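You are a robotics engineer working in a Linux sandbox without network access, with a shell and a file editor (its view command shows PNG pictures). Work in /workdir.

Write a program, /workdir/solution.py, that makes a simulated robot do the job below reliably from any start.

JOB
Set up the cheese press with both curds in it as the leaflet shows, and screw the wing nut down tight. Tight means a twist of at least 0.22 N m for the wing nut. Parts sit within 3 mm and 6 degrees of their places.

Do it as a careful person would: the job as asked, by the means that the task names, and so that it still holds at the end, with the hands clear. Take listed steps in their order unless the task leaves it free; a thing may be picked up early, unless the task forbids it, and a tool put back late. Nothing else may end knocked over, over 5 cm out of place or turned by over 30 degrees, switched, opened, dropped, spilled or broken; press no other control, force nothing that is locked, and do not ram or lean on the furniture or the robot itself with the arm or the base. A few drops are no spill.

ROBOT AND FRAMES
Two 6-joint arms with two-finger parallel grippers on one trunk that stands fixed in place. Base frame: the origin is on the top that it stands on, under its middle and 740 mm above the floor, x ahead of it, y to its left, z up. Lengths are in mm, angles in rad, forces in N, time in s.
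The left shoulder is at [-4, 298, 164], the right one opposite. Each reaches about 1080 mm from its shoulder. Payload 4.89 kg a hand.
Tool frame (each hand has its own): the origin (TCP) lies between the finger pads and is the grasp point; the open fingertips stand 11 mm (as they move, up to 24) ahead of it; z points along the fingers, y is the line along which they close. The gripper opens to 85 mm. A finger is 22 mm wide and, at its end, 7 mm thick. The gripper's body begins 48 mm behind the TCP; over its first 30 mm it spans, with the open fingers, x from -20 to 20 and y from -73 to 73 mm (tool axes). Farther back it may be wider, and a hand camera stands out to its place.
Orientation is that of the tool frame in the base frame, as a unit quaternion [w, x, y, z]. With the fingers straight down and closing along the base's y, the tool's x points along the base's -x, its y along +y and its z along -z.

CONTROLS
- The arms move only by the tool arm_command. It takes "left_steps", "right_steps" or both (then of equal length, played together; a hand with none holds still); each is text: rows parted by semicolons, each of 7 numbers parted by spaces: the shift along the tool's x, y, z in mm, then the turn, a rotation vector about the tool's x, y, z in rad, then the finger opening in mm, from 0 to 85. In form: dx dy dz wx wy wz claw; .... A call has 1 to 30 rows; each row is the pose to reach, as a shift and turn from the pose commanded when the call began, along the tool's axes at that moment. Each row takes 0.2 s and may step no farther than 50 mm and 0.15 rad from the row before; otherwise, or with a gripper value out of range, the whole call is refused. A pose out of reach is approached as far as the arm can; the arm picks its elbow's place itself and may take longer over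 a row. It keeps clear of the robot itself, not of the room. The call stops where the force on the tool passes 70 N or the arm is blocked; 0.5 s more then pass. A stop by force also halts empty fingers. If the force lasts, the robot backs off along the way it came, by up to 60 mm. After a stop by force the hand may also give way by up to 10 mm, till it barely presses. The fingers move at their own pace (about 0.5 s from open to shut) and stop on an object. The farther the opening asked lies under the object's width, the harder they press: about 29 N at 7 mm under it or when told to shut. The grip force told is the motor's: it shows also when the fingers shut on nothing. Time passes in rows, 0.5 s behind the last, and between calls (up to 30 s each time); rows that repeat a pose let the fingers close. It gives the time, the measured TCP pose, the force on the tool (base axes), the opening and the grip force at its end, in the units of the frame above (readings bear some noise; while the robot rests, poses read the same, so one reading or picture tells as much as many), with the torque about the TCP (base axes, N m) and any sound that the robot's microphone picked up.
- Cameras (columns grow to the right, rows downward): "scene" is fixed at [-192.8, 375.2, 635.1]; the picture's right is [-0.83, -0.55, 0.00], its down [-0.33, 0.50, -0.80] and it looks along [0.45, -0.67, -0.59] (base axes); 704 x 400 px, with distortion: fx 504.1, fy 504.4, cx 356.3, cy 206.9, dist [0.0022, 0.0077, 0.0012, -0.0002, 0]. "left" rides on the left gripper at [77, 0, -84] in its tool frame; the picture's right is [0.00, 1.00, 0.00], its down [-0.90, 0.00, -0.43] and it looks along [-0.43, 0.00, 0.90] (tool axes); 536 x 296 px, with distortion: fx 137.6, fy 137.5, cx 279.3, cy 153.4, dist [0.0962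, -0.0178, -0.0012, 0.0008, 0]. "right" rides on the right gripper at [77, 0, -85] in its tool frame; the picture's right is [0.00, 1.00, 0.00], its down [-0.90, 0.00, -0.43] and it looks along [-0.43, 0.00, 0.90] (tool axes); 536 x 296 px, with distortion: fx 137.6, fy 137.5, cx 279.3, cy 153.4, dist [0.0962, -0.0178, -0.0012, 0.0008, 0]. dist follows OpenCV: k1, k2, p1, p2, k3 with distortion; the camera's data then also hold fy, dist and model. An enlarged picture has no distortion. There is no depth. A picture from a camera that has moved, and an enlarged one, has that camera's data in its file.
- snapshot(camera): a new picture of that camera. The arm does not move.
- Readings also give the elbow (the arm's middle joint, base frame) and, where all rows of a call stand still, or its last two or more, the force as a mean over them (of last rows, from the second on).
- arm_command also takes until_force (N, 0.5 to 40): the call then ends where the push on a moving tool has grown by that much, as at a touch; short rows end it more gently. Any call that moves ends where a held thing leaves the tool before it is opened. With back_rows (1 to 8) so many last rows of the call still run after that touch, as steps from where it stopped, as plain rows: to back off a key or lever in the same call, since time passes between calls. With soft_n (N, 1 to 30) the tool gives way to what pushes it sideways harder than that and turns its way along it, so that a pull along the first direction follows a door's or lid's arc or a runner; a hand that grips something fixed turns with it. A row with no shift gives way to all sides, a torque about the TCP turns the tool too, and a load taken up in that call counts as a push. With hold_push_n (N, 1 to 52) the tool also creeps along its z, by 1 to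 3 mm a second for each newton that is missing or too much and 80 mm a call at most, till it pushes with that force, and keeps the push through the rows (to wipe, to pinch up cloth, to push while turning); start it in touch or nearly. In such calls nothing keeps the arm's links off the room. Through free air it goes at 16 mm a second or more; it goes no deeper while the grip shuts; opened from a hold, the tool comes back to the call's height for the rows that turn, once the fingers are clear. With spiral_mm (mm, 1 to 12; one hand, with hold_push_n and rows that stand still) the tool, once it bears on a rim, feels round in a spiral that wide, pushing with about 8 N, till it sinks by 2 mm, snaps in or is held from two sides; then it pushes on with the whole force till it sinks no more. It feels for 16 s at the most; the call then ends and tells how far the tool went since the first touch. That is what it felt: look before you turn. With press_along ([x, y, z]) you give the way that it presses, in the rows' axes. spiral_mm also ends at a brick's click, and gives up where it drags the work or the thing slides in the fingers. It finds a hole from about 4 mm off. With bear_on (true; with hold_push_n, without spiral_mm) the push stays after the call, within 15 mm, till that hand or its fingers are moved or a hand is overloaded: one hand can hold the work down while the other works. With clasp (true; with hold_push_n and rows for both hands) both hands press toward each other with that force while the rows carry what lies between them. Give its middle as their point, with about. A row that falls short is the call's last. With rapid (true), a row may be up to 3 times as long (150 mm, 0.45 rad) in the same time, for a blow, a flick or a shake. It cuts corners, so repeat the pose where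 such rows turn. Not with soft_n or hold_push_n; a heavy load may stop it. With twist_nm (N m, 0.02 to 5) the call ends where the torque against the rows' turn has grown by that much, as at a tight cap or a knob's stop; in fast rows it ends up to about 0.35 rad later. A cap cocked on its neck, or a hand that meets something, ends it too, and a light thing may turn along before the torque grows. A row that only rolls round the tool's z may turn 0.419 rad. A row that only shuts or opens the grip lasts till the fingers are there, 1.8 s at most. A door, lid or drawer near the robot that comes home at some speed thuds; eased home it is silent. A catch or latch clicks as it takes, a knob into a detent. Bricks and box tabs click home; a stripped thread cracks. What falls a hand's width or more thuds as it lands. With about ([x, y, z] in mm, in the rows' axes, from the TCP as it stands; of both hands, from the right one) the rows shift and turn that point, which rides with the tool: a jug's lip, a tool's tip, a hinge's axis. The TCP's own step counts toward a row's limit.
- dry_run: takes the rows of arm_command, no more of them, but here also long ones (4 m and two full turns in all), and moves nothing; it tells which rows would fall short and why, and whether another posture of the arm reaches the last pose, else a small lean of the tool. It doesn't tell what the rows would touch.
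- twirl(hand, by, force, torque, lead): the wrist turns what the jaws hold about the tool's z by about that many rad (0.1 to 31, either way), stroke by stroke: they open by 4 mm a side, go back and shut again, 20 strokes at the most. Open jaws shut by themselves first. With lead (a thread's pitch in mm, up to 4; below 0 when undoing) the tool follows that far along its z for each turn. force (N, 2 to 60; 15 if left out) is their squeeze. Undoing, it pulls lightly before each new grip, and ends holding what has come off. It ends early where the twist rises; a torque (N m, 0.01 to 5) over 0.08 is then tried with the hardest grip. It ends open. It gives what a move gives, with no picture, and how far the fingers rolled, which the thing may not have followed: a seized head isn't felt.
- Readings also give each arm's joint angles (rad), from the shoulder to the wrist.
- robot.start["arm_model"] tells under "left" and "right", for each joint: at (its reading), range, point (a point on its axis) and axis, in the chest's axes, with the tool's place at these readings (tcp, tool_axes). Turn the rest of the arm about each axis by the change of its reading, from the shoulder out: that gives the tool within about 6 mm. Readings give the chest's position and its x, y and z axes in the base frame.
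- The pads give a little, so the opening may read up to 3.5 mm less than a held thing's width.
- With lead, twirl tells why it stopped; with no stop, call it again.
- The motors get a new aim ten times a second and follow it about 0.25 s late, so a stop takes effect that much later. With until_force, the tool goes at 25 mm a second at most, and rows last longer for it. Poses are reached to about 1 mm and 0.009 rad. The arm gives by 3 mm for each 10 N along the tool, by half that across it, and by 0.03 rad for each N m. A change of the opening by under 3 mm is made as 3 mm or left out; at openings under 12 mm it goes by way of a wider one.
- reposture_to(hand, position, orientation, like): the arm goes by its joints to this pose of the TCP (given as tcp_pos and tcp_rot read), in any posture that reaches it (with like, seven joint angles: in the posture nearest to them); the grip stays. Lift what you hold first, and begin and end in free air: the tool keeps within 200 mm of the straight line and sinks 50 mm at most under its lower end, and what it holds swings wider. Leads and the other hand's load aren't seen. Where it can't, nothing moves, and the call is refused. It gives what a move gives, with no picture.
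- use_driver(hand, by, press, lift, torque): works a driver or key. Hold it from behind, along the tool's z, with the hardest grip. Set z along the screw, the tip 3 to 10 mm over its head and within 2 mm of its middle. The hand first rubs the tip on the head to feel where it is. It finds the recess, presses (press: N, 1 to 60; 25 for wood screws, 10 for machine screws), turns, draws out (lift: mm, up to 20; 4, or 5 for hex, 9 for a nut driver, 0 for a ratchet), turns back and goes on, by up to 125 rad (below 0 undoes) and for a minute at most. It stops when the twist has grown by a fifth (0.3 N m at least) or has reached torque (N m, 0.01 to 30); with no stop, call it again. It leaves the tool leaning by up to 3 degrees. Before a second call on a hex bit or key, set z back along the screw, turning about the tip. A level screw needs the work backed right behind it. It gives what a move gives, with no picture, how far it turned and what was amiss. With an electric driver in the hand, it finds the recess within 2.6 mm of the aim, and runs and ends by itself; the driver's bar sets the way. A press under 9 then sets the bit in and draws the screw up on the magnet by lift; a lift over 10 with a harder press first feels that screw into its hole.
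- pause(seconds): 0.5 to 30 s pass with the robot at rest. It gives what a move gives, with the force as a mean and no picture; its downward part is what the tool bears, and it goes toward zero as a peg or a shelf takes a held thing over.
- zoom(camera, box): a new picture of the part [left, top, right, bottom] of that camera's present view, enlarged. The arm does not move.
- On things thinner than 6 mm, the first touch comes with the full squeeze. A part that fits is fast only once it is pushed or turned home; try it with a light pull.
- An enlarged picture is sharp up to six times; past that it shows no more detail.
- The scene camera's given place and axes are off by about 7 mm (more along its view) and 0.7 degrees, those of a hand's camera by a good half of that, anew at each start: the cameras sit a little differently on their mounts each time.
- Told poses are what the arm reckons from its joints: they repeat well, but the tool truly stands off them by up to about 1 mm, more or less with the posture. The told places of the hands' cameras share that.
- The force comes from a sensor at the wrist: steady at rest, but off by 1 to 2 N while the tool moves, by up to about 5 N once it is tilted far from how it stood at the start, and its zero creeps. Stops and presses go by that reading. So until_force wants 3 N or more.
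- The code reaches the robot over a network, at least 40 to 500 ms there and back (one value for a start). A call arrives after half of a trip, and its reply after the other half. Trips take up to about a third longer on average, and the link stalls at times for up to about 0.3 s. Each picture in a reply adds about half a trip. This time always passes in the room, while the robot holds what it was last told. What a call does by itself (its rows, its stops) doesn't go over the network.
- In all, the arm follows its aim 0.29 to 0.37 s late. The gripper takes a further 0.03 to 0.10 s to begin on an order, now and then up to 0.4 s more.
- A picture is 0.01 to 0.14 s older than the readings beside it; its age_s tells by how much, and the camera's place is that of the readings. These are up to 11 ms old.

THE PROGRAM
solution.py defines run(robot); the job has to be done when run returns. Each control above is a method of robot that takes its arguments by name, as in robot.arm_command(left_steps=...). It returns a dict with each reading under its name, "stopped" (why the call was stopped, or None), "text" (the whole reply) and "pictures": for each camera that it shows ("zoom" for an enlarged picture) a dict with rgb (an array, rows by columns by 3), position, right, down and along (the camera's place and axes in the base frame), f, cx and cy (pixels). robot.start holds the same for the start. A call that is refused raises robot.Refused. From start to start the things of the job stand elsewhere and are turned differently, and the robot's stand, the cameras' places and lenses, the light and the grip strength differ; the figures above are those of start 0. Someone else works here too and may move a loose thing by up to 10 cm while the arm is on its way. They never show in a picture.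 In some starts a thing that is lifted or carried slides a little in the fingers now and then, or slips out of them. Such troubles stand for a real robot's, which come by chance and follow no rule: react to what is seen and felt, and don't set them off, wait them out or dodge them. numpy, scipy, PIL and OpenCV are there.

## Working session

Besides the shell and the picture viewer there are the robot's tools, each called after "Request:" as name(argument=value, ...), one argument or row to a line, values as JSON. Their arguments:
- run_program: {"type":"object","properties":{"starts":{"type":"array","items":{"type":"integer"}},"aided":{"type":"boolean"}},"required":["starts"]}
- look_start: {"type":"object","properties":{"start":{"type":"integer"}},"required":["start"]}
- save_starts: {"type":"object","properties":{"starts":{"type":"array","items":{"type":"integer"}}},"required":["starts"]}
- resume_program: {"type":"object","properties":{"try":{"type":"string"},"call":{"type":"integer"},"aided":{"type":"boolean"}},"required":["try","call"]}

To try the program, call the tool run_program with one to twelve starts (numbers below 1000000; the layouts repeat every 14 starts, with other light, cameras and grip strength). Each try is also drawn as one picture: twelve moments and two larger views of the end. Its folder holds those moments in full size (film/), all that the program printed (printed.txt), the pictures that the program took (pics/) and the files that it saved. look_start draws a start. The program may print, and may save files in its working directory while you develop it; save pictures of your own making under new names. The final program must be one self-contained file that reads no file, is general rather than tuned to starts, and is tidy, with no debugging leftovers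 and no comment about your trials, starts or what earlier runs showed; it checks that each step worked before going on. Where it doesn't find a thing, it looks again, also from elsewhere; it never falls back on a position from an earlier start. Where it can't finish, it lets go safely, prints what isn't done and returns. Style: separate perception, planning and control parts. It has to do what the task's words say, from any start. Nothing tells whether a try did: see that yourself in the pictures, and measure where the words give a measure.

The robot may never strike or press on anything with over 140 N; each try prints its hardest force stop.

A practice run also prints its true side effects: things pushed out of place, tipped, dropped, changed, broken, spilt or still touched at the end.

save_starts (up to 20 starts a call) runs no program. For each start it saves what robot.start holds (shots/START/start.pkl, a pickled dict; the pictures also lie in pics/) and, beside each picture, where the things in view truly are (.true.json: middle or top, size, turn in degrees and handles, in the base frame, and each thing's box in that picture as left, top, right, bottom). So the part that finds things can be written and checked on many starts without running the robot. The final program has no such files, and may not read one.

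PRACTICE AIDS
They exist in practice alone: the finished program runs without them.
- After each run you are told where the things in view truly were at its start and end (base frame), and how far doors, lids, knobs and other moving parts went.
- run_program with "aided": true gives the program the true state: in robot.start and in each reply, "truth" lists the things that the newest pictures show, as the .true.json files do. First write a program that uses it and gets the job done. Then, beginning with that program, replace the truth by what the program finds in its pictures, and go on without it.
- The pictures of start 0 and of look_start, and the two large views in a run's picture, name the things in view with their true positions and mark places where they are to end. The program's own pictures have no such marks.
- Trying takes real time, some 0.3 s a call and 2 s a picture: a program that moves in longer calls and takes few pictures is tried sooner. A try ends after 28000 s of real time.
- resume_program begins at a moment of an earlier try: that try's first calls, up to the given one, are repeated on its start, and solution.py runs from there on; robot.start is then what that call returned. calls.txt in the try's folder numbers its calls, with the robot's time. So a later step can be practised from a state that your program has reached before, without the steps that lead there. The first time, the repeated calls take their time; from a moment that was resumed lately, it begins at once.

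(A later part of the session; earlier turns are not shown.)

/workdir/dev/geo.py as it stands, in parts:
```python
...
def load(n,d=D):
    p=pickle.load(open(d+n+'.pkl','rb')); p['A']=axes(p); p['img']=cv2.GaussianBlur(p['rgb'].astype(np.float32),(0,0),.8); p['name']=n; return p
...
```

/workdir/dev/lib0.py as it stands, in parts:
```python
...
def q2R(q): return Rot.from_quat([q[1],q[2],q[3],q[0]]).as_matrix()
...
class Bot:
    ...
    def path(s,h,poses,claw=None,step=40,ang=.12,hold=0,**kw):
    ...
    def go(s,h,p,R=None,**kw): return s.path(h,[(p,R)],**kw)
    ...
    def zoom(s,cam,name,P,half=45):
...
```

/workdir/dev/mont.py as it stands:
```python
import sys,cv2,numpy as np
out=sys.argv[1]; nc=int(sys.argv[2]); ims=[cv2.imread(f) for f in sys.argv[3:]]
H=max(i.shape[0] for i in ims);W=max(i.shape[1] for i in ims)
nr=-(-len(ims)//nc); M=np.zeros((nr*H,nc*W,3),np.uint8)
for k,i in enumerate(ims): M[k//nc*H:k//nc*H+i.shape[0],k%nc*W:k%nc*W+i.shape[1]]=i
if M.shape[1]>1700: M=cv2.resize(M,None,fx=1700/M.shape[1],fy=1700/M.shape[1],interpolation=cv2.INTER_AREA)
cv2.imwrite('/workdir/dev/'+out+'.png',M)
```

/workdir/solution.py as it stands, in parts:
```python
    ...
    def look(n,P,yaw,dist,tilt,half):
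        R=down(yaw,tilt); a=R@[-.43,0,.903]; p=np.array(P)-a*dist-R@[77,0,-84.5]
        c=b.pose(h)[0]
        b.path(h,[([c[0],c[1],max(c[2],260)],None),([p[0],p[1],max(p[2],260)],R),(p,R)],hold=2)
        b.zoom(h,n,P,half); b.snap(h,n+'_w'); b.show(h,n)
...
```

```bash
mkdir -p /workdir/src; cd /workdir; cat > src/s0_geometry.py <<'E'
"""Assemble the cheese press as its leaflet shows and screw the wing nut tight.

The right hand does the work and looks with its own camera; the left one stands aside.
Lengths are in mm and angles in rad. A pose is a 4 x 4 matrix in the base frame.

    GEOMETRY    poses and the shapes of the kit and the hand
    PERCEPTION  finding the parts and fitting their outlines to pictures
    PLANNING    arm kinematics, clearances, grasps and paths
    CONTROL     moving, gripping, feeling and taking pictures
    THE JOB     the leaflet's steps, each with its check
"""
import itertools
from dataclasses import dataclass, field

import cv2
import numpy as np
from scipy import ndimage
from scipy.spatial import cKDTree
from scipy.spatial.transform import Rotation

# ======================================================================================
# GEOMETRY
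# ======================================================================================

PI = np.pi
X, Y, Z = np.eye(3)


def shift(x=0.0, y=0.0, z=0.0):
    pose = np.eye(4)
    pose[:3, 3] = x, y, z
    return pose


def turn(rotation_vector):
    pose = np.eye(4)
    pose[:3, :3] = cv2.Rodrigues(np.array(rotation_vector, float))[0]
    return pose


def placed(position, yaw=0.0):
    return shift(*position) @ turn(Z * yaw)


def inverse(pose):
    result = np.eye(4)
    result[:3, :3] = pose[:3, :3].T
    result[:3, 3] = -pose[:3, :3].T @ pose[:3, 3]
    return result


def apply(pose, points):
    return np.asarray(points, float) @ pose[:3, :3].T + pose[:3, 3]


def rotation_of(pose):
    return Rotation.from_matrix(pose[:3, :3]).as_rotvec()


def yaw_of(pose):
    return np.arctan2(pose[1, 0], pose[0, 0])


def lean_of(pose):
    """The angle between the pose's z and the vertical."""
    return np.arccos(np.clip(pose[2, 2], -1, 1))


def wrapped(angle, period=2 * PI):
    return (angle + period / 2) % period - period / 2


def length(vectors):
    return np.linalg.norm(vectors, axis=-1)


def unit(vectors):
    return vectors / (length(vectors)[..., None] + 1e-12)


def flat_gap(pose, other):
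    return length(pose[:2, 3] - other[:2, 3])


def between(start, end, share):
    """The pose at that share of the straight way from start to end."""
    pose = start @ turn(rotation_of(inverse(start) @ end) * share)
    pose[:3, 3] = start[:3, 3] + share * (end[:3, 3] - start[:3, 3])
    return pose


def tool_down(position, heading, tilt=0.0):
    """A hand that points down, with its camera looking toward heading; tilt raises that look."""
    return placed(position, heading) @ turn(Y * (PI - tilt))


class Solid:
    """A union of boxes (x0, x1, y0, y1, z0, z1) and upright tubes (x, y, bore, radius, z0, z1)."""

    def __init__(self, boxes=(), tubes=()):
        boxes = np.sort(np.array(boxes, float).reshape(-1, 3, 2), axis=2)
        self.low, self.high = boxes[..., 0], boxes[..., 1]
        self.tubes = np.array(tubes, float).reshape(-1, 6)

    def distance(self, points):
        """How far each point lies outside; below zero inside."""
        points = points[:, None]
        over = np.maximum(self.low - points, points - self.high)
        x, y, bore, radius, z0, z1 = self.tubes.T
        radial = np.hypot(points[..., 0] - x, points[..., 1] - y)
        ring = np.stack([np.maximum(radial - radius, np.where(bore > 0, bore - radial, -radius)),
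                         np.maximum(z0 - points[..., 2], points[..., 2] - z1)], axis=-1)
        gaps = [length(np.maximum(d, 0)) + np.minimum(d.max(axis=-1), 0) for d in (over, ring)]
        return np.hstack(gaps).min(axis=1)

    def hides(self, points, eye, grow):
        """Whether the solid, grown by that much, stands between each point and the eye."""
        points = points[:, None]
        ray = eye - points + 1e-7
        a, b = (self.low - grow - points) / ray, (self.high + grow - points) / ray
        enter, leave = np.minimum(a, b).max(axis=-1), np.maximum(a, b).min(axis=-1)
        hidden = (np.maximum(enter, 0) < np.minimum(leave, 1)).any(axis=1)

        x, y, bore, radius, z0, z1 = self.tubes.T
        a, b = (z0 - grow - points[..., 2]) / ray[..., 2], (z1 + grow - points[..., 2]) / ray[..., 2]
        dx, dy = points[..., 0] - x, points[..., 1] - y
        square = ray[..., 0] ** 2 + ray[..., 1] ** 2
        nearest = -(dx * ray[..., 0] + dy * ray[..., 1]) / square
        miss = (dx ** 2 + dy ** 2) / square - nearest ** 2
        outer = np.sqrt(np.maximum((radius + grow) ** 2 / square - miss, 0))
        inner = np.sqrt(np.maximum(np.where(bore > 0, bore - grow, 0) ** 2 / square - miss, 0))
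        enter = np.maximum(np.maximum(np.minimum(a, b), nearest - outer), 0)
        leave = np.minimum(np.minimum(np.maximum(a, b), nearest + outer), 1)
        through_bore = (nearest - inner <= enter) & (leave <= nearest + inner)
        return hidden | ((enter < leave) & ~through_bore).any(axis=1)

    def surface(self, spacing):
        def span(a, b):
            return np.linspace(a, b, int(np.ceil((b - a) / spacing)) + 1)

        points = []
        for low, high in zip(self.low, self.high):
            grid = np.stack(np.meshgrid(*map(span, low, high)), axis=-1).reshape(-1, 3)
            points.append(grid[((grid == low) | (grid == high)).any(axis=1)])
        for x, y, bore, radius, z0, z1 in self.tubes:
            for r, z in itertools.product(span(bore, radius), span(z0, z1)):
                if r == radius or z in (z0, z1):
                    points.append(ring(r, z, x, y, count=int(2 * PI * r / spacing) + 3)[0])
        return np.vstack(points)


def ring(radius, z, x=0.0, y=0.0, count=None):
    """Points and tangents along a level circle."""
    angle = np.linspace(0, 2 * PI, count or int(np.clip(2.5 * radius, 24, 56)), endpoint=False)
    cos, sin, zero = np.cos(angle), np.sin(angle), np.zeros_like(angle)
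    return np.c_[x + radius * cos, y + radius * sin, z + zero], np.c_[-sin, cos, zero]


def line(start, end, count=None):
    start, end = np.array(start, float), np.array(end, float)
    count = count or int(np.clip(1.6 * np.sqrt(length(end - start)), 3, 24))
    share = (np.arange(count)[:, None] + 0.5) / count
    return start + share * (end - start), np.tile(unit(end - start), (count, 1))


def rectangle(half_x, half_y, z):
    corners = [(half_x, half_y, z), (-half_x, half_y, z), (-half_x, -half_y, z), (half_x, -half_y, z)]
    return [line(corners[k - 1], corners[k]) for k in range(4)]


def block(half_x, half_y, z0, z1):
    uprights = [line((sx * half_x, sy * half_y, z0), (sx * half_x, sy * half_y, z1))
                for sx in (-1, 1) for sy in (-1, 1)]
    return rectangle(half_x, half_y, z0) + rectangle(half_x, half_y, z1) + uprights


class Shape:
    """A part in its own frame: it stands on z = 0 and its long side lies along x.

    edges are its sharp edges, posts its upright cylinders (radius, z0, z1), whose outline depends
    on the eye. It looks the same again after a turn by period; 0 means that it is round.
    """

    def __init__(self, name, solid, edges, posts=(), period=0.0):
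        self.name, self.solid, self.posts, self.period = name, solid, posts, period
        self.points = np.vstack([points for points, _ in edges])
        self.tangents = np.vstack([tangents for _, tangents in edges])
        self.cloud = solid.surface(5.0)
        self.height = self.cloud[:, 2].max()
        self.radius = length(self.cloud[:, :2]).max()

    def outline(self, eye):
        """The edge points and their tangents that an eye at that place sees."""
        edges = [(self.points, self.tangents)]
        bearing, away = np.arctan2(eye[1], eye[0]), length(eye[:2])
        for radius, z0, z1 in self.posts:
            if away > 1.2 * radius:
                for side in bearing + np.array([-1, 1]) * np.arccos(radius / away):
                    x, y = radius * np.cos(side), radius * np.sin(side)
                    edges.append(line((x, y, z0), (x, y, z1), int(3 * np.sqrt(z1 - z0))))
        points, tangents = (np.vstack(column) for column in zip(*edges))
        seen = ~self.solid.hides(points, eye, -0.12)
        return points[seen], tangents[seen]


def wing_edges():
    profile = [(9, 2.2), (15.3, 5), (21.8, 13.5), (21.2, 19.5), (18.5, 22), (13, 22), (9, 13)]
    return [line((end * x0, side, z0), (end * x1, side, z1))
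            for end in (-1, 1) for side in (-2.4, 2.4)
            for (x0, z0), (x1, z1) in zip(profile, profile[1:])]


BOARD_TOP, ROD_TOP, ROD_RADIUS = 22.0, 180.0, 4.0
PAN_FLOOR, MOULD_FLOOR, SEAT_OFFSET, FOLLOWER_SHOULDER = 2.5, 3.0, 52.0, 44.0

PRESS = Shape("press base",
              Solid([(-110, 110, -55, 55, 0, BOARD_TOP), (-70, 70, 43, 51, BOARD_TOP, 28),
                     (-70, 70, -51, -43, BOARD_TOP, 28)], [(0, 0, 0, ROD_RADIUS, BOARD_TOP, ROD_TOP - 1)]),
              block(110, 55, 0, BOARD_TOP) + [ring(3.05, ROD_TOP)]
              + [line((-70, y, 28), (70, y, 28)) for y in (-51, -43, 43, 51)],
              [(ROD_RADIUS, BOARD_TOP + 8, ROD_TOP - 2)], PI)
PAN = Shape("whey pan",
            Solid([(-94, 94, -42, 42, 0, PAN_FLOOR), (-94, 94, 40, 42, 0, 16), (-94, 94, -42, -40, 0, 16),
                   (92, 94, -42, 42, 0, 16), (-94, -92, -42, 42, 0, 16)],
                  [(side * SEAT_OFFSET, 0, 34.5, 36.5, 0, 8) for side in (-1, 1)]),
            block(94, 42, 0, 16) + rectangle(92, 40, 16) + [ring(4.75, PAN_FLOOR, count=32)]
            + [ring(radius, 8, side * SEAT_OFFSET, count=32) for side in (-1, 1) for radius in (34.5, 36.5)],
            period=PI)
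MOULD = Shape("cheese mould", Solid(tubes=[(0, 0, 29.5, 32.5, 0, 62), (0, 0, 0, 32.5, 0, MOULD_FLOOR)]),
              [ring(32.5, 62), ring(29.5, 62), ring(32.5, 0)], [(32.5, 0, 62)])
CURD = Shape("curd", Solid(tubes=[(0, 0, 0, 27.4, 4, 38), (0, 0, 0, 24.4, 0, 42)]),
             [ring(24.4, 42), ring(27.4, 38), ring(27.4, 4), ring(24.4, 0)], [(27.4, 4, 38)])
FOLLOWER = Shape("follower",
                 Solid(tubes=[(0, 0, 0, 28.5, 0, 10), (0, 0, 0, 11, 10, FOLLOWER_SHOULDER),
                              (0, 0, 0, 3.9, FOLLOWER_SHOULDER, 51), (0, 0, 0, 2.3, 51, 54)]),
                 [ring(28.5, 0), ring(28.5, 10), ring(11, 10), ring(11, FOLLOWER_SHOULDER), ring(2.3, 54, count=10)],
                 [(11, 10, FOLLOWER_SHOULDER), (3.9, FOLLOWER_SHOULDER, 50)])
BAR = Shape("crossbar", Solid([(-80, 80, -15, 15, 0, 16)]),
            block(80, 15, 0, 16) + [ring(4.7, 16)] + [ring(5.3, 16, side * SEAT_OFFSET) for side in (-1, 1)],
            period=PI)
SPRING = Shape("spring", Solid(tubes=[(0, 0, 6.2, 9.4, 1, 29)]),
               [ring(9.4, 29), ring(6.2, 29), ring(9.4, 1), ring(6.2, 1)], [(9.4, 1, 29)])
WASHER = Shape("washer", Solid(tubes=[(0, 0, 4.5, 14, 0, 4)]), [ring(14, 4, count=48), ring(4.5, 4), ring(14, 0)])
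NUT = Shape("wing nut",
            Solid([(end * x0, end * x1, -2.3, 2.3, z0, z1) for end in (-1, 1)
                   for x0, x1, z0, z1 in ((8, 15, 5, 13), (13, 21, 13, 21.7), (10.5, 18, 9, 17))],
                  [(0, 0, 4.2, 9, 0, 11)]),
            [ring(9, 11, count=36), ring(4.2, 11), ring(9, 0)] + wing_edges(), [(9, 0, 11)], PI)
PEG_BLOCK = Shape("peg block", Solid([(-50, 50, -22, 22, 0, 8)]), block(50, 22, 0, 8), period=PI)

OPEN = 85.0


def finger_reach(opening):
    """How far the fingertips stand ahead of the TCP: they swing on links as they close."""
    return np.sqrt(57.15 ** 2 - (opening / 2 - 4.9) ** 2) - 32.3


def gripper(opening):
    """The hand with its camera, in the tool frame."""
    half, tip = opening / 2, finger_reach(opening)
    finger = [(11, 0, 7, tip - 38, tip), (7.5, 7, 13, tip - 40, tip - 6), (15, 0, 16, tip - 50, tip - 38),
              (15, 0, 33, tip - 62, tip - 44), (20, -8, 42, -62, tip - 61)]
    boxes = [(-x, x, side * max(half + y0, 0), side * min(half + y1, 73), z0, z1)
             for side in (-1, 1) for x, y0, y1, z0, z1 in finger]
    boxes += [(-20, 20, -73, 73, -100, -50), (-59, -30, -20, 20, -125, -82),
              (62, 102, -20, 20, -122, -82), (30, 70, -12, 12, -125, -104)]
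    return Solid(boxes, [(0, 0, 0, 39, -160, -98)])
E
cat > src/s2a_arm.py <<'E'


# ======================================================================================
# PLANNING
# ======================================================================================

# The mast between the arms, as capsules: two end points and a radius.
MAST = np.array([(0, 0, 0, 0, 0, 60, 52), (-70, 0, 108, 66, 0, 108, 28), (5, 0, 105, -170, 0, 890, 22)], float)


def capsule_distance(points, capsules):
    """How far each point lies outside the nearest capsule."""
    start, axis = capsules[:, :3], capsules[:, 3:6] - capsules[:, :3]
    offset = points[:, None] - start
    share = np.clip((offset * axis).sum(axis=-1) / (axis * axis).sum(axis=-1), 0, 1)
    return (length(offset - share[..., None] * axis) - capsules[:, 6]).min(axis=1)


def beads(capsules, spacing=25.0):
    """Centres and radii of balls that fill the capsules."""
    centres = [np.linspace(c[:3], c[3:6], int(length(c[3:6] - c[:3]) / spacing) + 2) for c in capsules]
    return np.vstack(centres), np.concatenate([np.full(len(p), c[6]) for p, c in zip(centres, capsules)])


class Arm:
    """Kinematics of one arm with the elbow up and the wrist reaching outward."""

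    def __init__(self, start, hand):
        chain = start["arm_model"][hand]
        joints = np.array(chain["point"])[[0, 1, 3, 4, 5, 6]]
        self.limits = np.array(chain["range"])[[0, 1, 3, 4, 5, 6]]
        self.mirror = np.diag([1.0, 1.0 if hand == "right" else -1.0, 1.0, 1.0])
        self.foot = joints[0] + start["chest position"]
        across = np.array(chain["axis"][1])
        reach = [length(np.cross(b - a, across)) for a, b in zip(joints[1:3], joints[2:4])]
        self.upper, self.fore = reach
        self.side = abs((joints[4] - joints[0]) @ across)
        self.knuckle = abs((joints[5] - joints[4]) @ chain["axis"][5])
        self.hand = abs((chain["tcp"] - joints[4]) @ chain["axis"][6])

    def frames(self, joints):
        """Poses of the shoulder, the elbow, the two wrist joints and the tool."""
        swing, lift, bend, pitch, roll, twist = joints
        shoulder = turn(Z * swing)
        elbow = shoulder @ turn(Y * lift) @ shift(z=self.upper)
        wrist = elbow @ turn(Y * bend) @ shift(z=self.fore) @ turn(-Y * pitch)
        centre = wrist @ shift(self.knuckle, self.side)
        tool = centre @ turn(X * (PI / 2 - roll)) @ turn(Y * PI) @ turn(Z * twist) @ shift(z=self.hand)
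        return [shift(*self.foot) @ self.mirror @ frame @ self.mirror
                for frame in (shoulder, elbow, wrist, centre, tool)]

    def tool(self, joints):
        return self.frames(joints)[-1]

    def solve(self, tool):
        """The joint angles for a tool pose, or None where it isn't reached with some room to spare."""
        tool = self.mirror @ shift(*-self.foot) @ tool @ self.mirror
        centre = tool[:3, 3] - self.hand * tool[:3, 2]
        if length(centre[:2]) < self.side + 20:
            return None
        swing = np.arctan2(centre[1], centre[0]) - np.arcsin(self.side / length(centre[:2]))
        tool = turn(-Z * swing) @ tool
        approach = tool[:3, 2]
        dip = np.arctan2(-approach[0], -approach[2])
        roll = np.arccos(np.clip(approach[1], -1, 1))
        twist = yaw_of(inverse(turn(Y * dip) @ turn(X * (PI / 2 - roll)) @ turn(Y * PI)) @ tool)
        wrist = tool[:3, 3] - self.hand * approach - self.knuckle * turn(Y * dip)[:3, 0]
        cosine = (wrist[0] ** 2 + wrist[2] ** 2 - self.upper ** 2 - self.fore ** 2) / (2 * self.upper * self.fore)
        if abs(cosine) > 0.97:
            return None
        bend = np.arccos(cosine)
        lift = np.arctan2(wrist[0], wrist[2]) - np.arctan2(self.fore * np.sin(bend), self.upper + self.fore * cosine)
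        joints = np.array([swing, lift, bend, lift + bend - dip, roll, twist])
        inside = (joints > self.limits[:, 0] + 0.04) & (joints < self.limits[:, 1] - 0.04)
        return joints if inside.all() and 0.35 < roll < PI - 0.35 else None

    def capsules(self, joints):
        """The links: the first four up to the elbow, the last three the wrist."""
        shoulder, elbow, wrist, centre, tool = self.frames(joints)
        inward = Y * self.mirror[1, 1]

        def link(frame, start, other, end, radius):
            return [*apply(frame, start), *apply(other, end), radius]

        return np.array([link(shoulder, -150 * Z, shoulder, 20 * Z, 62),
                         link(shoulder, 38 * inward, shoulder, 158 * inward, 60),
                         link(shoulder, 138 * inward, elbow, 138 * inward, 50),
                         link(elbow, 27 * inward, elbow, 147 * inward, 55),
                         link(elbow, 7 * inward, wrist, 7 * inward, 38),
                         link(wrist, -13 * inward, wrist, 127 * inward, 40),
                         link(wrist, self.side * inward - 10 * X, centre, 10 * X, 40),
                         link(tool, -(self.hand + 20) * Z, tool, -165 * Z, 40)])
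E
cat > dev/mk.py <<'E'
import sys,glob
src=''.join(open(f).read() for f in sorted(glob.glob('/workdir/src/s*.py')))
open('/workdir/dev/sol.py','w').write(src)
E
python3 dev/mk.py; cat > dev/t1.py <<'E'
from sol import *
import pickle,time
from lib0 import q2R
d=pickle.load(open('/workdir/shots/0/start.pkl','rb'))
log=pickle.load(open('/workdir/runs/004_start9/log.pkl','rb'))
for h in('right','left'):
    a=Arm(d,h); print(vars(a).items().__repr__()[-260:])
    e=[];f=[]
    for r in log:
        if h+'_tcp_pos' in r:
            q=np.array(r[h+'_joint angles'])[[0,1,3,4,5,6]];T=np.eye(4);T[:3,:3]=q2R(r[h+'_tcp_rot']);T[:3,3]=r[h+'_tcp_pos']
            e.append(length(a.tool(q)[:3,3]-T[:3,3])); s=a.solve(T); f.append(abs(s-q).max() if s is not None else -1)
    print(max(e),max(f),min(f))
t=time.time();[a.capsules(a.solve(T)) for _ in range(100)];print((time.time()-t)*10,'ms')
for s in(PRESS,PAN,MOULD,CURD,FOLLOWER,BAR,SPRING,WASHER,NUT): print(s.name,len(s.cloud),len(s.outline(np.array([100,50,200.]))[0]))
E
python3 dev/t1.py
```

```text
 0., 1.]])), ('foot', array([  60.1, -420. ,  164. ])), ('upper', np.float64(424.98760355961986)), ('fore', np.float64(391.9381174484438)), ('side', np.float64(134.05279)), ('knuckle', np.float64(100.01038999999996)), ('hand', np.float64(242.09086999999997))])
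0.9098573767632281 0.0029678341368752914 0.0007440828803040311
.]])), ('foot', array([ 60.1, 420. , 164. ])), ('upper', np.float64(425.03612138271365)), ('fore', np.float64(391.9607946527375)), ('side', np.float64(134.02719000000002)), ('knuckle', np.float64(100.00973999999994)), ('hand', np.float64(241.98541000000003))])
1.0938127805914029 0.0020659591900709373 0.000566713263432439
0.5010318756103516 ms
press base 3336 246
whey pan 3016 353
cheese mould 1050 183
curd 978 164
follower 535 170
crossbar 690 174
spring 118 91
washer 84 90
wing nut 180 142
```

```bash
cd /workdir; cat > dev/cover.py <<'E'
from sol import *
import pickle
d=pickle.load(open('/workdir/shots/0/start.pkl','rb'))
a=Arm(d,'right')
CAM=np.eye(4);CAM[:3,:3]=np.array([[0,1,0],[-.903,0,-.43],[-.43,0,.903]]).T;CAM[:3,3]=77,0,-84.5
gx,gy=np.meshgrid(np.arange(-100,720,10.),np.arange(-800,300,10.),indexing='ij');P=np.c_[gx.ravel(),gy.ravel(),0*gx.ravel()+15]
SURVEY=[(330,-60,-150),(330,-25,-120),(330,10,-80),(330,40,-50),(330,70,-20),(380,95,-50),(560,72,0),(620,50,0),(600,30,0),(600,10,0),(580,-10,-30),(560,-30,-60)]
cnt=np.zeros(len(P))
for r,az,hd in SURVEY:
    az,hd=np.radians([az,hd]);T=tool_down([60+r*np.cos(az),-420+r*np.sin(az),380],hd);q=a.solve(T);print(T[:3,3].round(),None if q is None else q.round(2))
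    caps=np.vstack([a.capsules(q)[:5],MAST]);C=T@CAM;v=apply(inverse(C),P);u=v[:,:2]/v[:,2:]*137.6+[279,153]
    ok=(abs(u[:,0]-279)<145)&(u[:,1]>0)&(u[:,1]<160)&(v[:,2]>0)
    for s in np.linspace(0,.9,20): ok&=capsule_distance(P+s*(C[:3,3]-P),caps)>8
    cnt+=ok
for row in cnt.reshape(gx.shape)[::-3,::-2]: print(''.join(str(int(min(c,9))) if c else '.' for c in row))
E
python3 dev/cover.py
```

```text
[ 225. -706.  380.] [-1.47 -0.45  1.83  1.38  1.57  1.15]
[ 359. -559.  380.] [-0.85 -0.45  1.83  1.38  1.57  1.24]
[ 385. -363.  380.] [-0.24 -0.45  1.83  1.38  1.57  1.15]
[ 313. -208.  380.] [ 0.28 -0.45  1.83  1.38  1.57  1.15]
[ 173. -110.  380.] [ 0.8  -0.45  1.83  1.38  1.57  1.15]
[ 27. -41. 380.] [ 1.3  -0.32  1.75  1.43  1.57  2.17]
[233. 113. 380.] [1.02 0.13 1.35 1.48 1.57 1.02]
[459.  55. 380.] [0.65 0.28 1.17 1.44 1.57 0.65]
[ 580. -120.  380.] [0.3  0.23 1.23 1.46 1.57 0.3 ]
[ 651. -316.  380.] [-0.05  0.23  1.23  1.46  1.57 -0.05]
[ 631. -521.  380.] [-0.41  0.18  1.29  1.47  1.57  0.12]
[ 545. -700.  380.] [-0.77  0.13  1.35  1.48  1.57  0.28]
1111112222223333333344444444445555555565555555544443333
1111111222233333344454444444444555555665555555444444433
1111111122333333344455444444444455556665555555444444443
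2222222234444444445566655555555556677775555554444444433
2222222224444444445566666555555556777766555544444444433
2222222233444444445556666655555555777766555544444444344
2222223333444444445555566665555556677666555444444454444
2222233433344444444555555566555566666666654444445554444
3333334443334444444555555555565666665666654445555544444
2333455544434444444555555555556666655566644555555444444
2234555555553444444455555555566655555556655555554444443
3355566666666555444455555555666665444555554444444444433
3445555666666655555555555556666665544444554444444444333
3444555566666666555566666556666666554433344444444443333
4444444445555555544445555566656655444333333344444443322
4444444444555555554445555666666554444433333333344432222
4444444444445555555445556666665544555444333233333222222
4444444444444555555555566666665544455555533223332222222
3333333333333344444444445444445444455555554332322222222
3333333333333334444444544444443444455555554322222222222
3333333333333222244444554444443334....34444431111111111
333333333333211.12444455554333333......233442211111111.
3333333333332....1244445544322222......2233322211111...
222333333333......234445444422221......2223221111......
122222233332......1233444443211111....122212211........
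...1111111111.....11112333322221.....11221111..........
....11111111....1111111133222221....11121....1.........
.....1111111.......11111132222211..1111......1.........
```

```bash
cd /workdir; cat > solution.py <<'E'
import sys; sys.path.insert(0,'/workdir/dev')
from lib0 import *
import sol
SURVEY=[(330,-60,-150),(330,-25,-120),(330,10,-80),(330,40,-50),(330,70,-20),(380,95,-50),(560,72,0),(620,50,0),(600,30,0),(600,10,0),(580,-10,-30),(560,-30,-60),(330,-95,175)]
def T_of(b,h):
    p,R=b.pose(h);T=np.eye(4);T[:3,:3]=R;T[:3,3]=p;return T
def jmove(b,a,h,T,hold=2):
    q0=a.solve(T_of(b,h));q1=a.solve(T)
    n=int(np.ceil(max(abs(q1-q0).max()/.1,1)))
    Ts=[a.tool(q0+(q1-q0)*k/n) for k in range(1,n+1)]
    return b.path(h,[(t[:3,3],t[:3,:3]) for t in Ts],step=48,ang=.14,hold=hold)
def run(robot):
    b=Bot(robot); h='right'; a=sol.Arm(robot.start,h); al=sol.Arm(robot.start,'left')
    for k in('left','right'):
        p=b.pose(k)[0]; b.go(k,[p[0],p[1],380])
    jmove(b,al,'left',sol.tool_down([380,650,420],.5))
    views=[]
    order=[SURVEY[k] for k in(10,9,8,7,6,5,4,3,2,1,0,12,11)]
    for r,az,hd in order:
        az,hd=np.radians([az,hd]);T=sol.tool_down([60+r*np.cos(az),-420+r*np.sin(az),380],hd)
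        jmove(b,a,h,T)
        r=robot.zoom(camera=h,box=[134,0,424,160]);p=dict(r['pictures']['zoom']);p['truth']=r.get('truth');p['st']={k:v for k,v in b.st.items() if k not in('pictures','arm_model','truth','text')};views.append(p)
    pickle.dump(dict(views=views,start={k:v for k,v in robot.start.items() if k!='pictures'}),open('survey.pkl','wb'))
E
```

```text
(no output)
```

Request:
run_program(
  starts=[20],
  aided=true,
)

```text
start 20: the program ran to its end; ended at 49 s after 31 calls; force stops 0; side effects: none; picture: runs/005_start20/film.png
truly, at the start (base frame, mm): press base middle [391.0, -192.0, 90.0], turned -92.0 degrees; whey pan middle [262.0, -296.0, 8.0], turned 97.0 degrees; cheese mould middle [261.0, -123.0, 31.0], turned -119.0 degrees; curd middle [520.0, 46.0, 21.0], turned -150.0 degrees; follower middle [8.0, -302.0, 27.0], turned 16.0 degrees; cheese mould middle [208.0, 21.0, 31.0], turned 26.0 degrees; curd middle [319.0, 80.0, 21.0], turned -89.0 degrees; follower middle [139.0, -271.0, 27.0], turned 46.0 degrees; crossbar middle [421.0, -438.0, 8.0], turned 171.0 degrees; spring middle [484.0, -87.0, 15.0], turned -115.0 degrees; washer middle [453.0, -361.0, 22.0], turned -88.0 degrees; wing nut middle [273.0, -454.0, 11.0], turned -50.0 degrees; cheese pressing frame leaflet middle [615.0, -247.0, 133.0], turned -90.0 degrees; peg block middle [427.0, -362.0, 13.0], turned 2.0 degrees; airlock middle [423.0, 215.0, 43.0], turned -90.0 degrees; airlock middle [368.0, 215.0, 43.0], turned -90.0 degrees
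truly, at the end (base frame, mm): press base middle [391.0, -192.0, 90.0], turned -92.0 degrees; whey pan middle [262.0, -296.0, 8.0], turned 97.0 degrees; cheese mould middle [261.0, -123.0, 31.0], turned -119.0 degrees; curd middle [520.0, 46.0, 21.0], turned -150.0 degrees; follower middle [8.0, -302.0, 27.0], turned 16.0 degrees; cheese mould middle [208.0, 21.0, 31.0], turned 26.0 degrees; curd middle [319.0, 80.0, 21.0], turned -89.0 degrees; follower middle [139.0, -271.0, 27.0], turned 46.0 degrees; crossbar middle [421.0, -438.0, 8.0], turned 171.0 degrees; spring middle [484.0, -87.0, 15.0], turned -115.0 degrees; washer middle [453.0, -361.0, 22.0], turned -88.0 degrees; stoneware flagon middle [343.0, 672.0, 68.0], turned -82.0 degrees; stoneware flagon middle [458.0, 672.0, 68.0], turned -102.0 degrees
```

```bash
cd /workdir/runs/005_start20; python3 /workdir/dev/mont.py a 4 pics/*zoom.png; cat pics/*zoom.json | head -c 600
```

```text
{"position": [565.0, -482.1, 463.1], "right": [0.5003, 0.8658, -0.0062], "down": [0.7823, -0.449, 0.4318], "along": [0.3711, -0.2209, -0.9019], "f": 272.9, "cx": 268.9, "cy": 280.4, "age_s": 0.035}{"position": [572.5, -316.6, 463.3], "right": [0.0031, 1.0, 0.0019], "down": [0.8995, -0.0036, 0.4369], "along": [0.4369, 0.0005, -0.8995], "f": 272.9, "cx": 268.9, "cy": 280.4, "age_s": 0.039}{"position": [501.9, -120.5, 463.7], "right": [-0.0029, 1.0, -0.0045], "down": [0.9037, 0.0046, 0.428], "along": [0.428, -0.0028, -0.9038], "f": 272.9, "cx": 268.9, "cy": 280.4, "age_s": 0.021}{"position": [381
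```

View /workdir/dev/a.png

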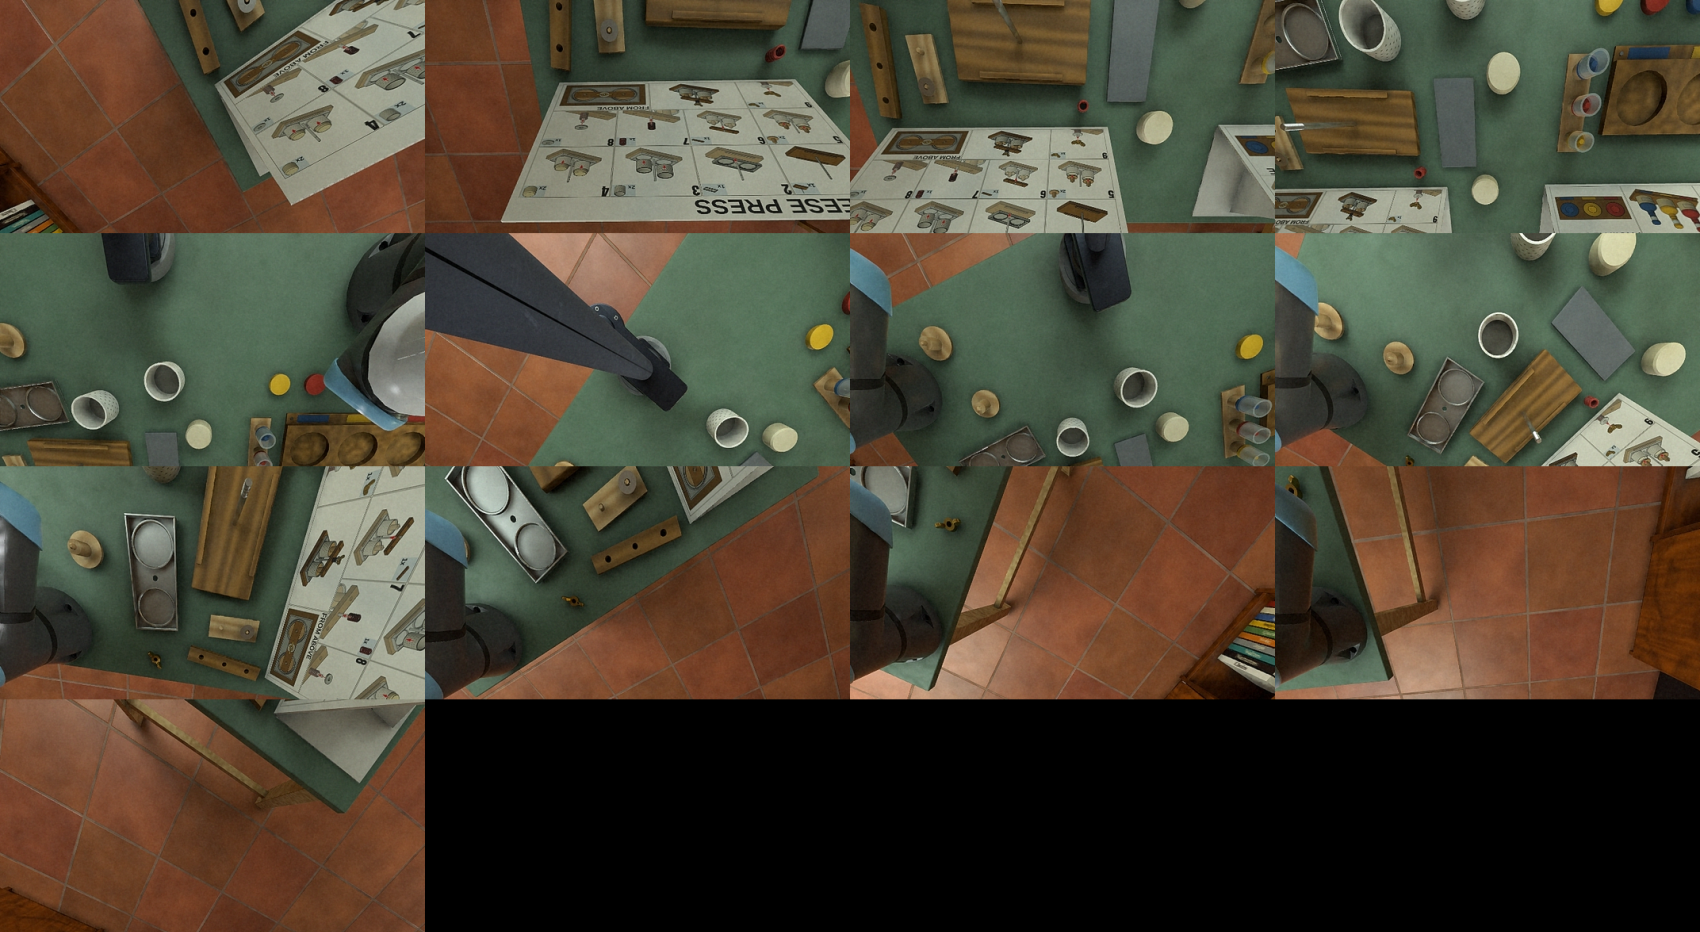

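```bash
cd /workdir; python3 - <<'E'
s=open('solution.py').read()
s=s.replace("    order=[SURVEY[k] for k in(10,9,8,7,6,5,4,3,2,1,0,12,11)]\n","    order=[(580,-10,-30),(600,10,0),(620,30,0),(720,42,0),(620,50,0),(560,68,0),(480,48,-30),(330,70,-20),(330,40,-50),(480,15,-30),(330,10,-80),(330,-25,-120),(330,-60,-150),(480,-15,-90),(560,-30,-60)]\n")
open('solution.py','w').write(s)
E
```

```text
(no output)
```

Request:
run_program(
  starts=[14,15,18,24],
  aided=true,
)

```text
start 14: the program ran to its end; ended at 52 s after 34 calls; force stops 0; side effects: none; picture: runs/006_start14/film.png
truly, at the start (base frame, mm): press base middle [389.0, -191.0, 90.0], turned -82.0 degrees; whey pan middle [248.0, -187.0, 8.0], turned 84.0 degrees; cheese mould middle [420.0, 93.0, 31.0], turned -56.0 degrees; curd middle [269.0, -15.0, 21.0], turned 11.0 degrees; follower middle [161.0, -344.0, 27.0], turned 130.0 degrees; cheese mould middle [152.0, 32.0, 31.0], turned -52.0 degrees; curd middle [553.0, 82.0, 21.0], turned 159.0 degrees; follower middle [326.0, -357.0, 27.0], turned -87.0 degrees; crossbar middle [279.0, -443.0, 8.0], turned 18.0 degrees; spring middle [229.0, -327.0, 15.0], turned -24.0 degrees; washer middle [457.0, -353.0, 22.0], turned -89.0 degrees; wing nut middle [141.0, -262.0, 11.0], turned -98.0 degrees; airlock middle [423.0, 215.0, 43.0], turned -90.0 degrees; airlock middle [368.0, 215.0, 43.0], turned -90.0 degrees; curd slate middle [398.0, -7.0, 4.0], turned -90.0 degrees; airlock stand middle [368.0, 215.0, 15.0], turned -90.0 degrees
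truly, at the end (base frame, mm): press base middle [389.0, -191.0, 90.0], turned -82.0 degrees; whey pan middle [248.0, -187.0, 8.0], turned 84.0 degrees; cheese mould middle [420.0, 93.0, 31.0], turned -56.0 degrees; curd middle [269.0, -15.0, 21.0], turned 11.0 degrees; follower middle [161.0, -344.0, 27.0], turned 130.0 degrees; cheese mould middle [152.0, 32.0, 31.0], turned -52.0 degrees; curd middle [553.0, 82.0, 21.0], turned 159.0 degrees; follower middle [326.0, -357.0, 27.0], turned -87.0 degrees; crossbar middle [279.0, -443.0, 8.0], turned 18.0 degrees; washer middle [457.0, -353.0, 22.0], turned -89.0 degrees; wing nut middle [141.0, -262.0, 11.0], turned -98.0 degrees; stoneware flagon middle [343.0, 672.0, 68.0], turned -82.0 degrees; stoneware flagon middle [458.0, 672.0, 68.0], turned -102.0 degrees; stoneware flagon middle [228.0, 672.0, 68.0], turned -86.0 degrees

start 15: the program ran to its end; ended at 47 s after 34 calls; force stops 0; side effects: none; picture: runs/006_start15/film.png
truly, at the start (base frame, mm): press base middle [392.0, -194.0, 90.0], turned 65.0 degrees; whey pan middle [236.0, -195.0, 8.0], turned -91.0 degrees; cheese mould middle [79.0, -113.0, 31.0], turned -143.0 degrees; cheese mould middle [335.0, 123.0, 31.0], turned 151.0 degrees; curd middle [454.0, 77.0, 25.0], turned 157.0 degrees; follower middle [226.0, -449.0, 27.0], turned 84.0 degrees; crossbar middle [375.0, -444.0, 8.0], turned 164.0 degrees; spring middle [240.0, -329.0, 15.0], turned -162.0 degrees; washer middle [455.0, -365.0, 22.0], turned -89.0 degrees; wing nut middle [239.0, -375.0, 11.0], turned -7.0 degrees; peg block middle [429.0, -366.0, 13.0], turned 1.0 degrees; cheese pressing frame leaflet middle [612.0, -225.0, 133.0],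 turned -89.0 degrees; curd slate middle [407.0, 3.0, 4.0], turned -77.0 degrees; airlock middle [423.0, 215.0, 43.0], turned -90.0 degrees; airlock middle [368.0, 215.0, 43.0], turned -90.0 degrees; airlock stand middle [368.0, 215.0, 15.0], turned -90.0 degrees
truly, at the end (base frame, mm): press base middle [392.0, -194.0, 90.0], turned 65.0 degrees; whey pan middle [236.0, -195.0, 8.0], turned -91.0 degrees; cheese mould middle [79.0, -113.0, 31.0], turned -143.0 degrees; curd middle [196.0, 92.0, 21.0], turned 166.0 degrees; cheese mould middle [335.0, 123.0, 31.0], turned 151.0 degrees; curd middle [454.0, 77.0, 25.0], turned 157.0 degrees; follower middle [226.0, -449.0, 27.0], turned 84.0 degrees; crossbar middle [375.0, -444.0, 8.0], turned 164.0 degrees; spring middle [240.0, -329.0, 15.0], turned -162.0 degrees; washer middle [455.0, -365.0, 22.0], turned -89.0 degrees; wing nut middle [239.0, -375.0, 11.0], turned -7.0 degrees; stoneware flagon middle [343.0, 672.0, 68.0], turned -82.0 degrees; stoneware flagon middle [458.0, 672.0, 68.0], turned -102.0 degrees; quince middle [230.0, 865.0, 61.0], turned -1.0 degrees

start 18: the program ran to its end; ended at 53 s after 34 calls; force stops 0; side effects: none; picture: runs/006_start18/film.png
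truly, at the start (base frame, mm): press base middle [399.0, -382.0, 90.0], turned -86.0 degrees; whey pan middle [236.0, -421.0, 8.0], turned -89.0 degrees; cheese mould middle [120.0, -281.0, 31.0], turned -58.0 degrees; curd middle [247.0, -201.0, 21.0], turned -117.0 degrees; follower middle [193.0, -566.0, 27.0], turned -95.0 degrees; cheese mould middle [334.0, -92.0, 31.0], turned -92.0 degrees; curd middle [445.0, -105.0, 21.0], turned 88.0 degrees; follower middle [317.0, -565.0, 27.0], turned 11.0 degrees; crossbar middle [367.0, -665.0, 8.0], turned -11.0 degrees; spring middle [399.0, -606.0, 15.0], turned 41.0 degrees; washer middle [448.0, -560.0, 22.0], turned -96.0 degrees; wing nut middle [110.0, -579.0, 11.0], turned -91.0 degrees; peg block middle [423.0, -557.0, 13.0], turned -6.0 degrees; cider flagons leaflet middle [612.0, 185.0, 133.0], turned -90.0 degrees; airlock middle [423.0, 15.0, 43.0], turned -90.0 degrees; cheese pressing frame leaflet middle [612.0, -437.0, 133.0], turned -90.0 degrees
truly, at the end (base frame, mm): press base middle [399.0, -382.0, 90.0], turned -86.0 degrees; whey pan middle [236.0, -421.0, 8.0], turned -89.0 degrees; cheese mould middle [120.0, -281.0, 31.0], turned -58.0 degrees; curd middle [247.0, -201.0, 21.0], turned -117.0 degrees; follower middle [193.0, -566.0, 27.0], turned -95.0 degrees; cheese mould middle [334.0, -92.0, 31.0], turned -92.0 degrees; curd middle [445.0, -105.0, 21.0], turned 88.0 degrees; follower middle [317.0, -565.0, 27.0], turned 11.0 degrees; crossbar middle [367.0, -665.0, 8.0], turned -11.0 degrees; spring middle [399.0, -606.0, 15.0], turned 41.0 degrees; washer middle [448.0, -560.0, 22.0], turned -96.0 degrees; wing nut middle [110.0, -579.0, 11.0], turned -91.0 degrees; cheese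 pressing frame leaflet middle [612.0, -437.0, 133.0], turned -90.0 degrees; tumbler middle [550.0, 690.0, 68.0], turned -90.0 degrees; stoneware flagon middle [343.0, 472.0, 68.0], turned -82.0 degrees; stoneware flagon middle [458.0, 472.0, 68.0], turned -102.0 degrees

start 24: the program ran to its end; ended at 63 s after 34 calls; force stops 0; side effects: none; picture: runs/006_start24/film.png
truly, at the start (base frame, mm): press base middle [411.0, -253.0, 90.0], turned -102.0 degrees; whey pan middle [245.0, -231.0, 8.0], turned -99.0 degrees; cheese mould middle [130.0, 14.0, 31.0], turned 164.0 degrees; curd middle [238.0, -82.0, 21.0], turned -178.0 degrees; follower middle [135.0, -257.0, 27.0], turned -28.0 degrees; cheese mould middle [309.0, 73.0, 31.0], turned -27.0 degrees; curd middle [574.0, -3.0, 21.0], turned -53.0 degrees; follower middle [189.0, -409.0, 27.0], turned 131.0 degrees; crossbar middle [354.0, -516.0, 8.0], turned -2.0 degrees; spring middle [321.0, -469.0, 9.0], turned 156.0 degrees; washer middle [393.0, -423.0, 22.0], turned -92.0 degrees; wing nut middle [152.0, -514.0, 11.0], turned 144.0 degrees; curd slate middle [398.0, -57.0, 4.0], turned -90.0 degrees; airlock middle [423.0, 165.0, 43.0], turned -90.0 degrees; airlock middle [368.0, 165.0, 43.0], turned -90.0 degrees; airlock middle [313.0, 165.0, 43.0], turned -90.0 degrees
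truly, at the end (base frame, mm): press base middle [411.0, -253.0, 90.0], turned -102.0 degrees; whey pan middle [245.0, -231.0, 8.0], turned -99.0 degrees; cheese mould middle [130.0, 14.0, 31.0], turned 164.0 degrees; curd middle [238.0, -82.0, 21.0], turned -178.0 degrees; follower middle [135.0, -257.0, 27.0], turned -28.0 degrees; cheese mould middle [309.0, 73.0, 31.0], turned -27.0 degrees; curd middle [574.0, -3.0, 21.0], turned -53.0 degrees; crossbar middle [354.0, -516.0, 8.0], turned -2.0 degrees; spring middle [321.0, -469.0, 9.0], turned 156.0 degrees; washer middle [393.0, -423.0, 22.0], turned -92.0 degrees; stoneware flagon middle [343.0, 622.0, 68.0], turned -82.0 degrees; stoneware flagon middle [458.0, 622.0, 68.0], turned -102.0 degrees
```

```bash
cd /workdir
cat > solution.py <<'E'
import sys; sys.path.insert(0,'/workdir/dev')
from lib0 import *
import sol
from sol import *
def T_of(b,h):
    p,R=b.pose(h);T=np.eye(4);T[:3,:3]=R;T[:3,3]=p;return T
def jmove(b,a,h,T,hold=2):
    q0=a.solve(T_of(b,h));q1=a.solve(T)
    n=int(np.ceil(max(abs(q1-q0).max()/.1,1)))
    Ts=[a.tool(q0+(q1-q0)*k/n) for k in range(1,n+1)]
    return b.path(h,[(t[:3,3],t[:3,:3]) for t in Ts],step=48,ang=.14,hold=hold)
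def run(robot):
    b=Bot(robot); h='right'; a=sol.Arm(robot.start,h); al=sol.Arm(robot.start,'left')
    for k in('left','right'):
        p=b.pose(k)[0]; b.go(k,[p[0],p[1],380])
    jmove(b,al,'left',sol.tool_down([380,650,420],.5))
    jmove(b,a,h,tool_down([450,-300,380],0))
    G=gripper(50).surface(12); rng=np.random.default_rng(0); out=[]
    def gaps(T):
        q=a.solve(T)
        if q is None: return None
        c=a.capsules(q); P=apply(T,G); p,r=beads(c[5:]); p2,r2=beads(c[1:])
        return np.array([capsule_distance(P,c[:3]).min(),capsule_distance(P,c[4:5]).min(),(capsule_distance(p,c[:3])-r).min(),capsule_distance(P,MAST).min(),(capsule_distance(p2,MAST)-r2).min(),P[:,2].min()+30])
    T0=T_of(b,h); q0=a.solve(T0)
    while len(out)<240:
        if len(out)<160:
            r=rng.uniform(115,260);az=rng.uniform(-1.3,1.6);p=[60+r*np.cos(az),-420+r*np.sin(az),rng.uniform(25,200)]
        else: p=[rng.uniform(0,200),rng.uniform(-200,150),rng.uniform(25,300)]
        T=tool_down(p,rng.uniform(-PI,PI),rng.choice([0,0,.3,-.3,.6,-.6,.8]));g=gaps(T)
        if g is None or not -10<g.min()<45 or g[5]<31: continue
        q1=a.solve(T); U=T@shift(z=-60)
        if gaps(U) is None or gaps(U).min()<g.min(): continue
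        qu=a.solve(U); Ts=[a.tool(q0+(qu-q0)*k/12) for k in range(1,13)]
        if min(gaps(t).min() if gaps(t) is not None else -99 for t in Ts)<g.min()-.1: continue
        Ts+=[T@shift(z=-30),T]
        rows=';'.join(' '.join('%.4f'%v for v in [*(inverse(T0)@t)[:3,3],*rotation_of(inverse(T0)@t),50]) for t in Ts)
        try: txt=robot.dry_run(right_steps=rows)['text']
        except robot.Refused as e: txt='REF '+str(e)
        out.append((T,g,q1,txt))
    pickle.dump(out,open('dry.pkl','wb'))
E
```

```text
(no output)
```

Request:
run_program(
  starts=[23],
)

```text
start 23: the program ran to its end; ended at 57 s after 245 calls; force stops 0; side effects: none; picture: runs/007_start23/film.png
truly, at the start (base frame, mm): press base middle [367.0, -182.0, 90.0], turned -95.0 degrees; whey pan middle [230.0, -200.0, 8.0], turned -92.0 degrees; cheese mould middle [143.0, 61.0, 31.0], turned 161.0 degrees; curd middle [415.0, 109.0, 21.0], turned 141.0 degrees; follower middle [209.0, -366.0, 27.0], turned 158.0 degrees; cheese mould middle [268.0, 84.0, 31.0], turned -83.0 degrees; curd middle [247.0, -32.0, 21.0], turned 67.0 degrees; follower middle [319.0, -381.0, 27.0], turned -79.0 degrees; crossbar middle [346.0, -463.0, 8.0], turned 173.0 degrees; washer middle [448.0, -362.0, 22.0], turned -95.0 degrees; wing nut middle [480.0, -477.0, 11.0], turned 8.0 degrees; airlock middle [423.0, 215.0, 43.0], turned -90.0 degrees; cheese pressing frame leaflet middle [612.0, -237.0, 133.0], turned -90.0 degrees; airlock middle [368.0, 215.0, 43.0], turned -90.0 degrees; curd slate middle [398.0, -7.0, 4.0], turned -90.0 degrees; peg block middle [422.0, -360.0, 13.0], turned -5.0 degrees
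truly, at the end (base frame, mm): press base middle [367.0, -182.0, 90.0], turned -95.0 degrees; whey pan middle [230.0, -200.0, 8.0], turned -92.0 degrees; cheese mould middle [143.0, 61.0, 31.0], turned 161.0 degrees; curd middle [415.0, 109.0, 21.0], turned 141.0 degrees; follower middle [209.0, -366.0, 27.0], turned 158.0 degrees; cheese mould middle [268.0, 84.0, 31.0], turned -83.0 degrees; curd middle [247.0, -32.0, 21.0], turned 67.0 degrees; follower middle [319.0, -381.0, 27.0], turned -79.0 degrees; crossbar middle [346.0, -463.0, 8.0], turned 173.0 degrees; washer middle [448.0, -362.0, 22.0], turned -95.0 degrees; wing nut middle [480.0, -477.0, 11.0], turned 8.0 degrees; cheese pressing frame leaflet middle [612.0, -237.0, 133.0], turned -90.0 degrees; stoneware flagon middle [343.0, 672.0, 68.0], turned -82.0 degrees; stoneware flagon middle [458.0, 672.0, 68.0], turned -102.0 degrees; peg block middle [422.0, -360.0, 13.0], turned -5.0 degrees
```

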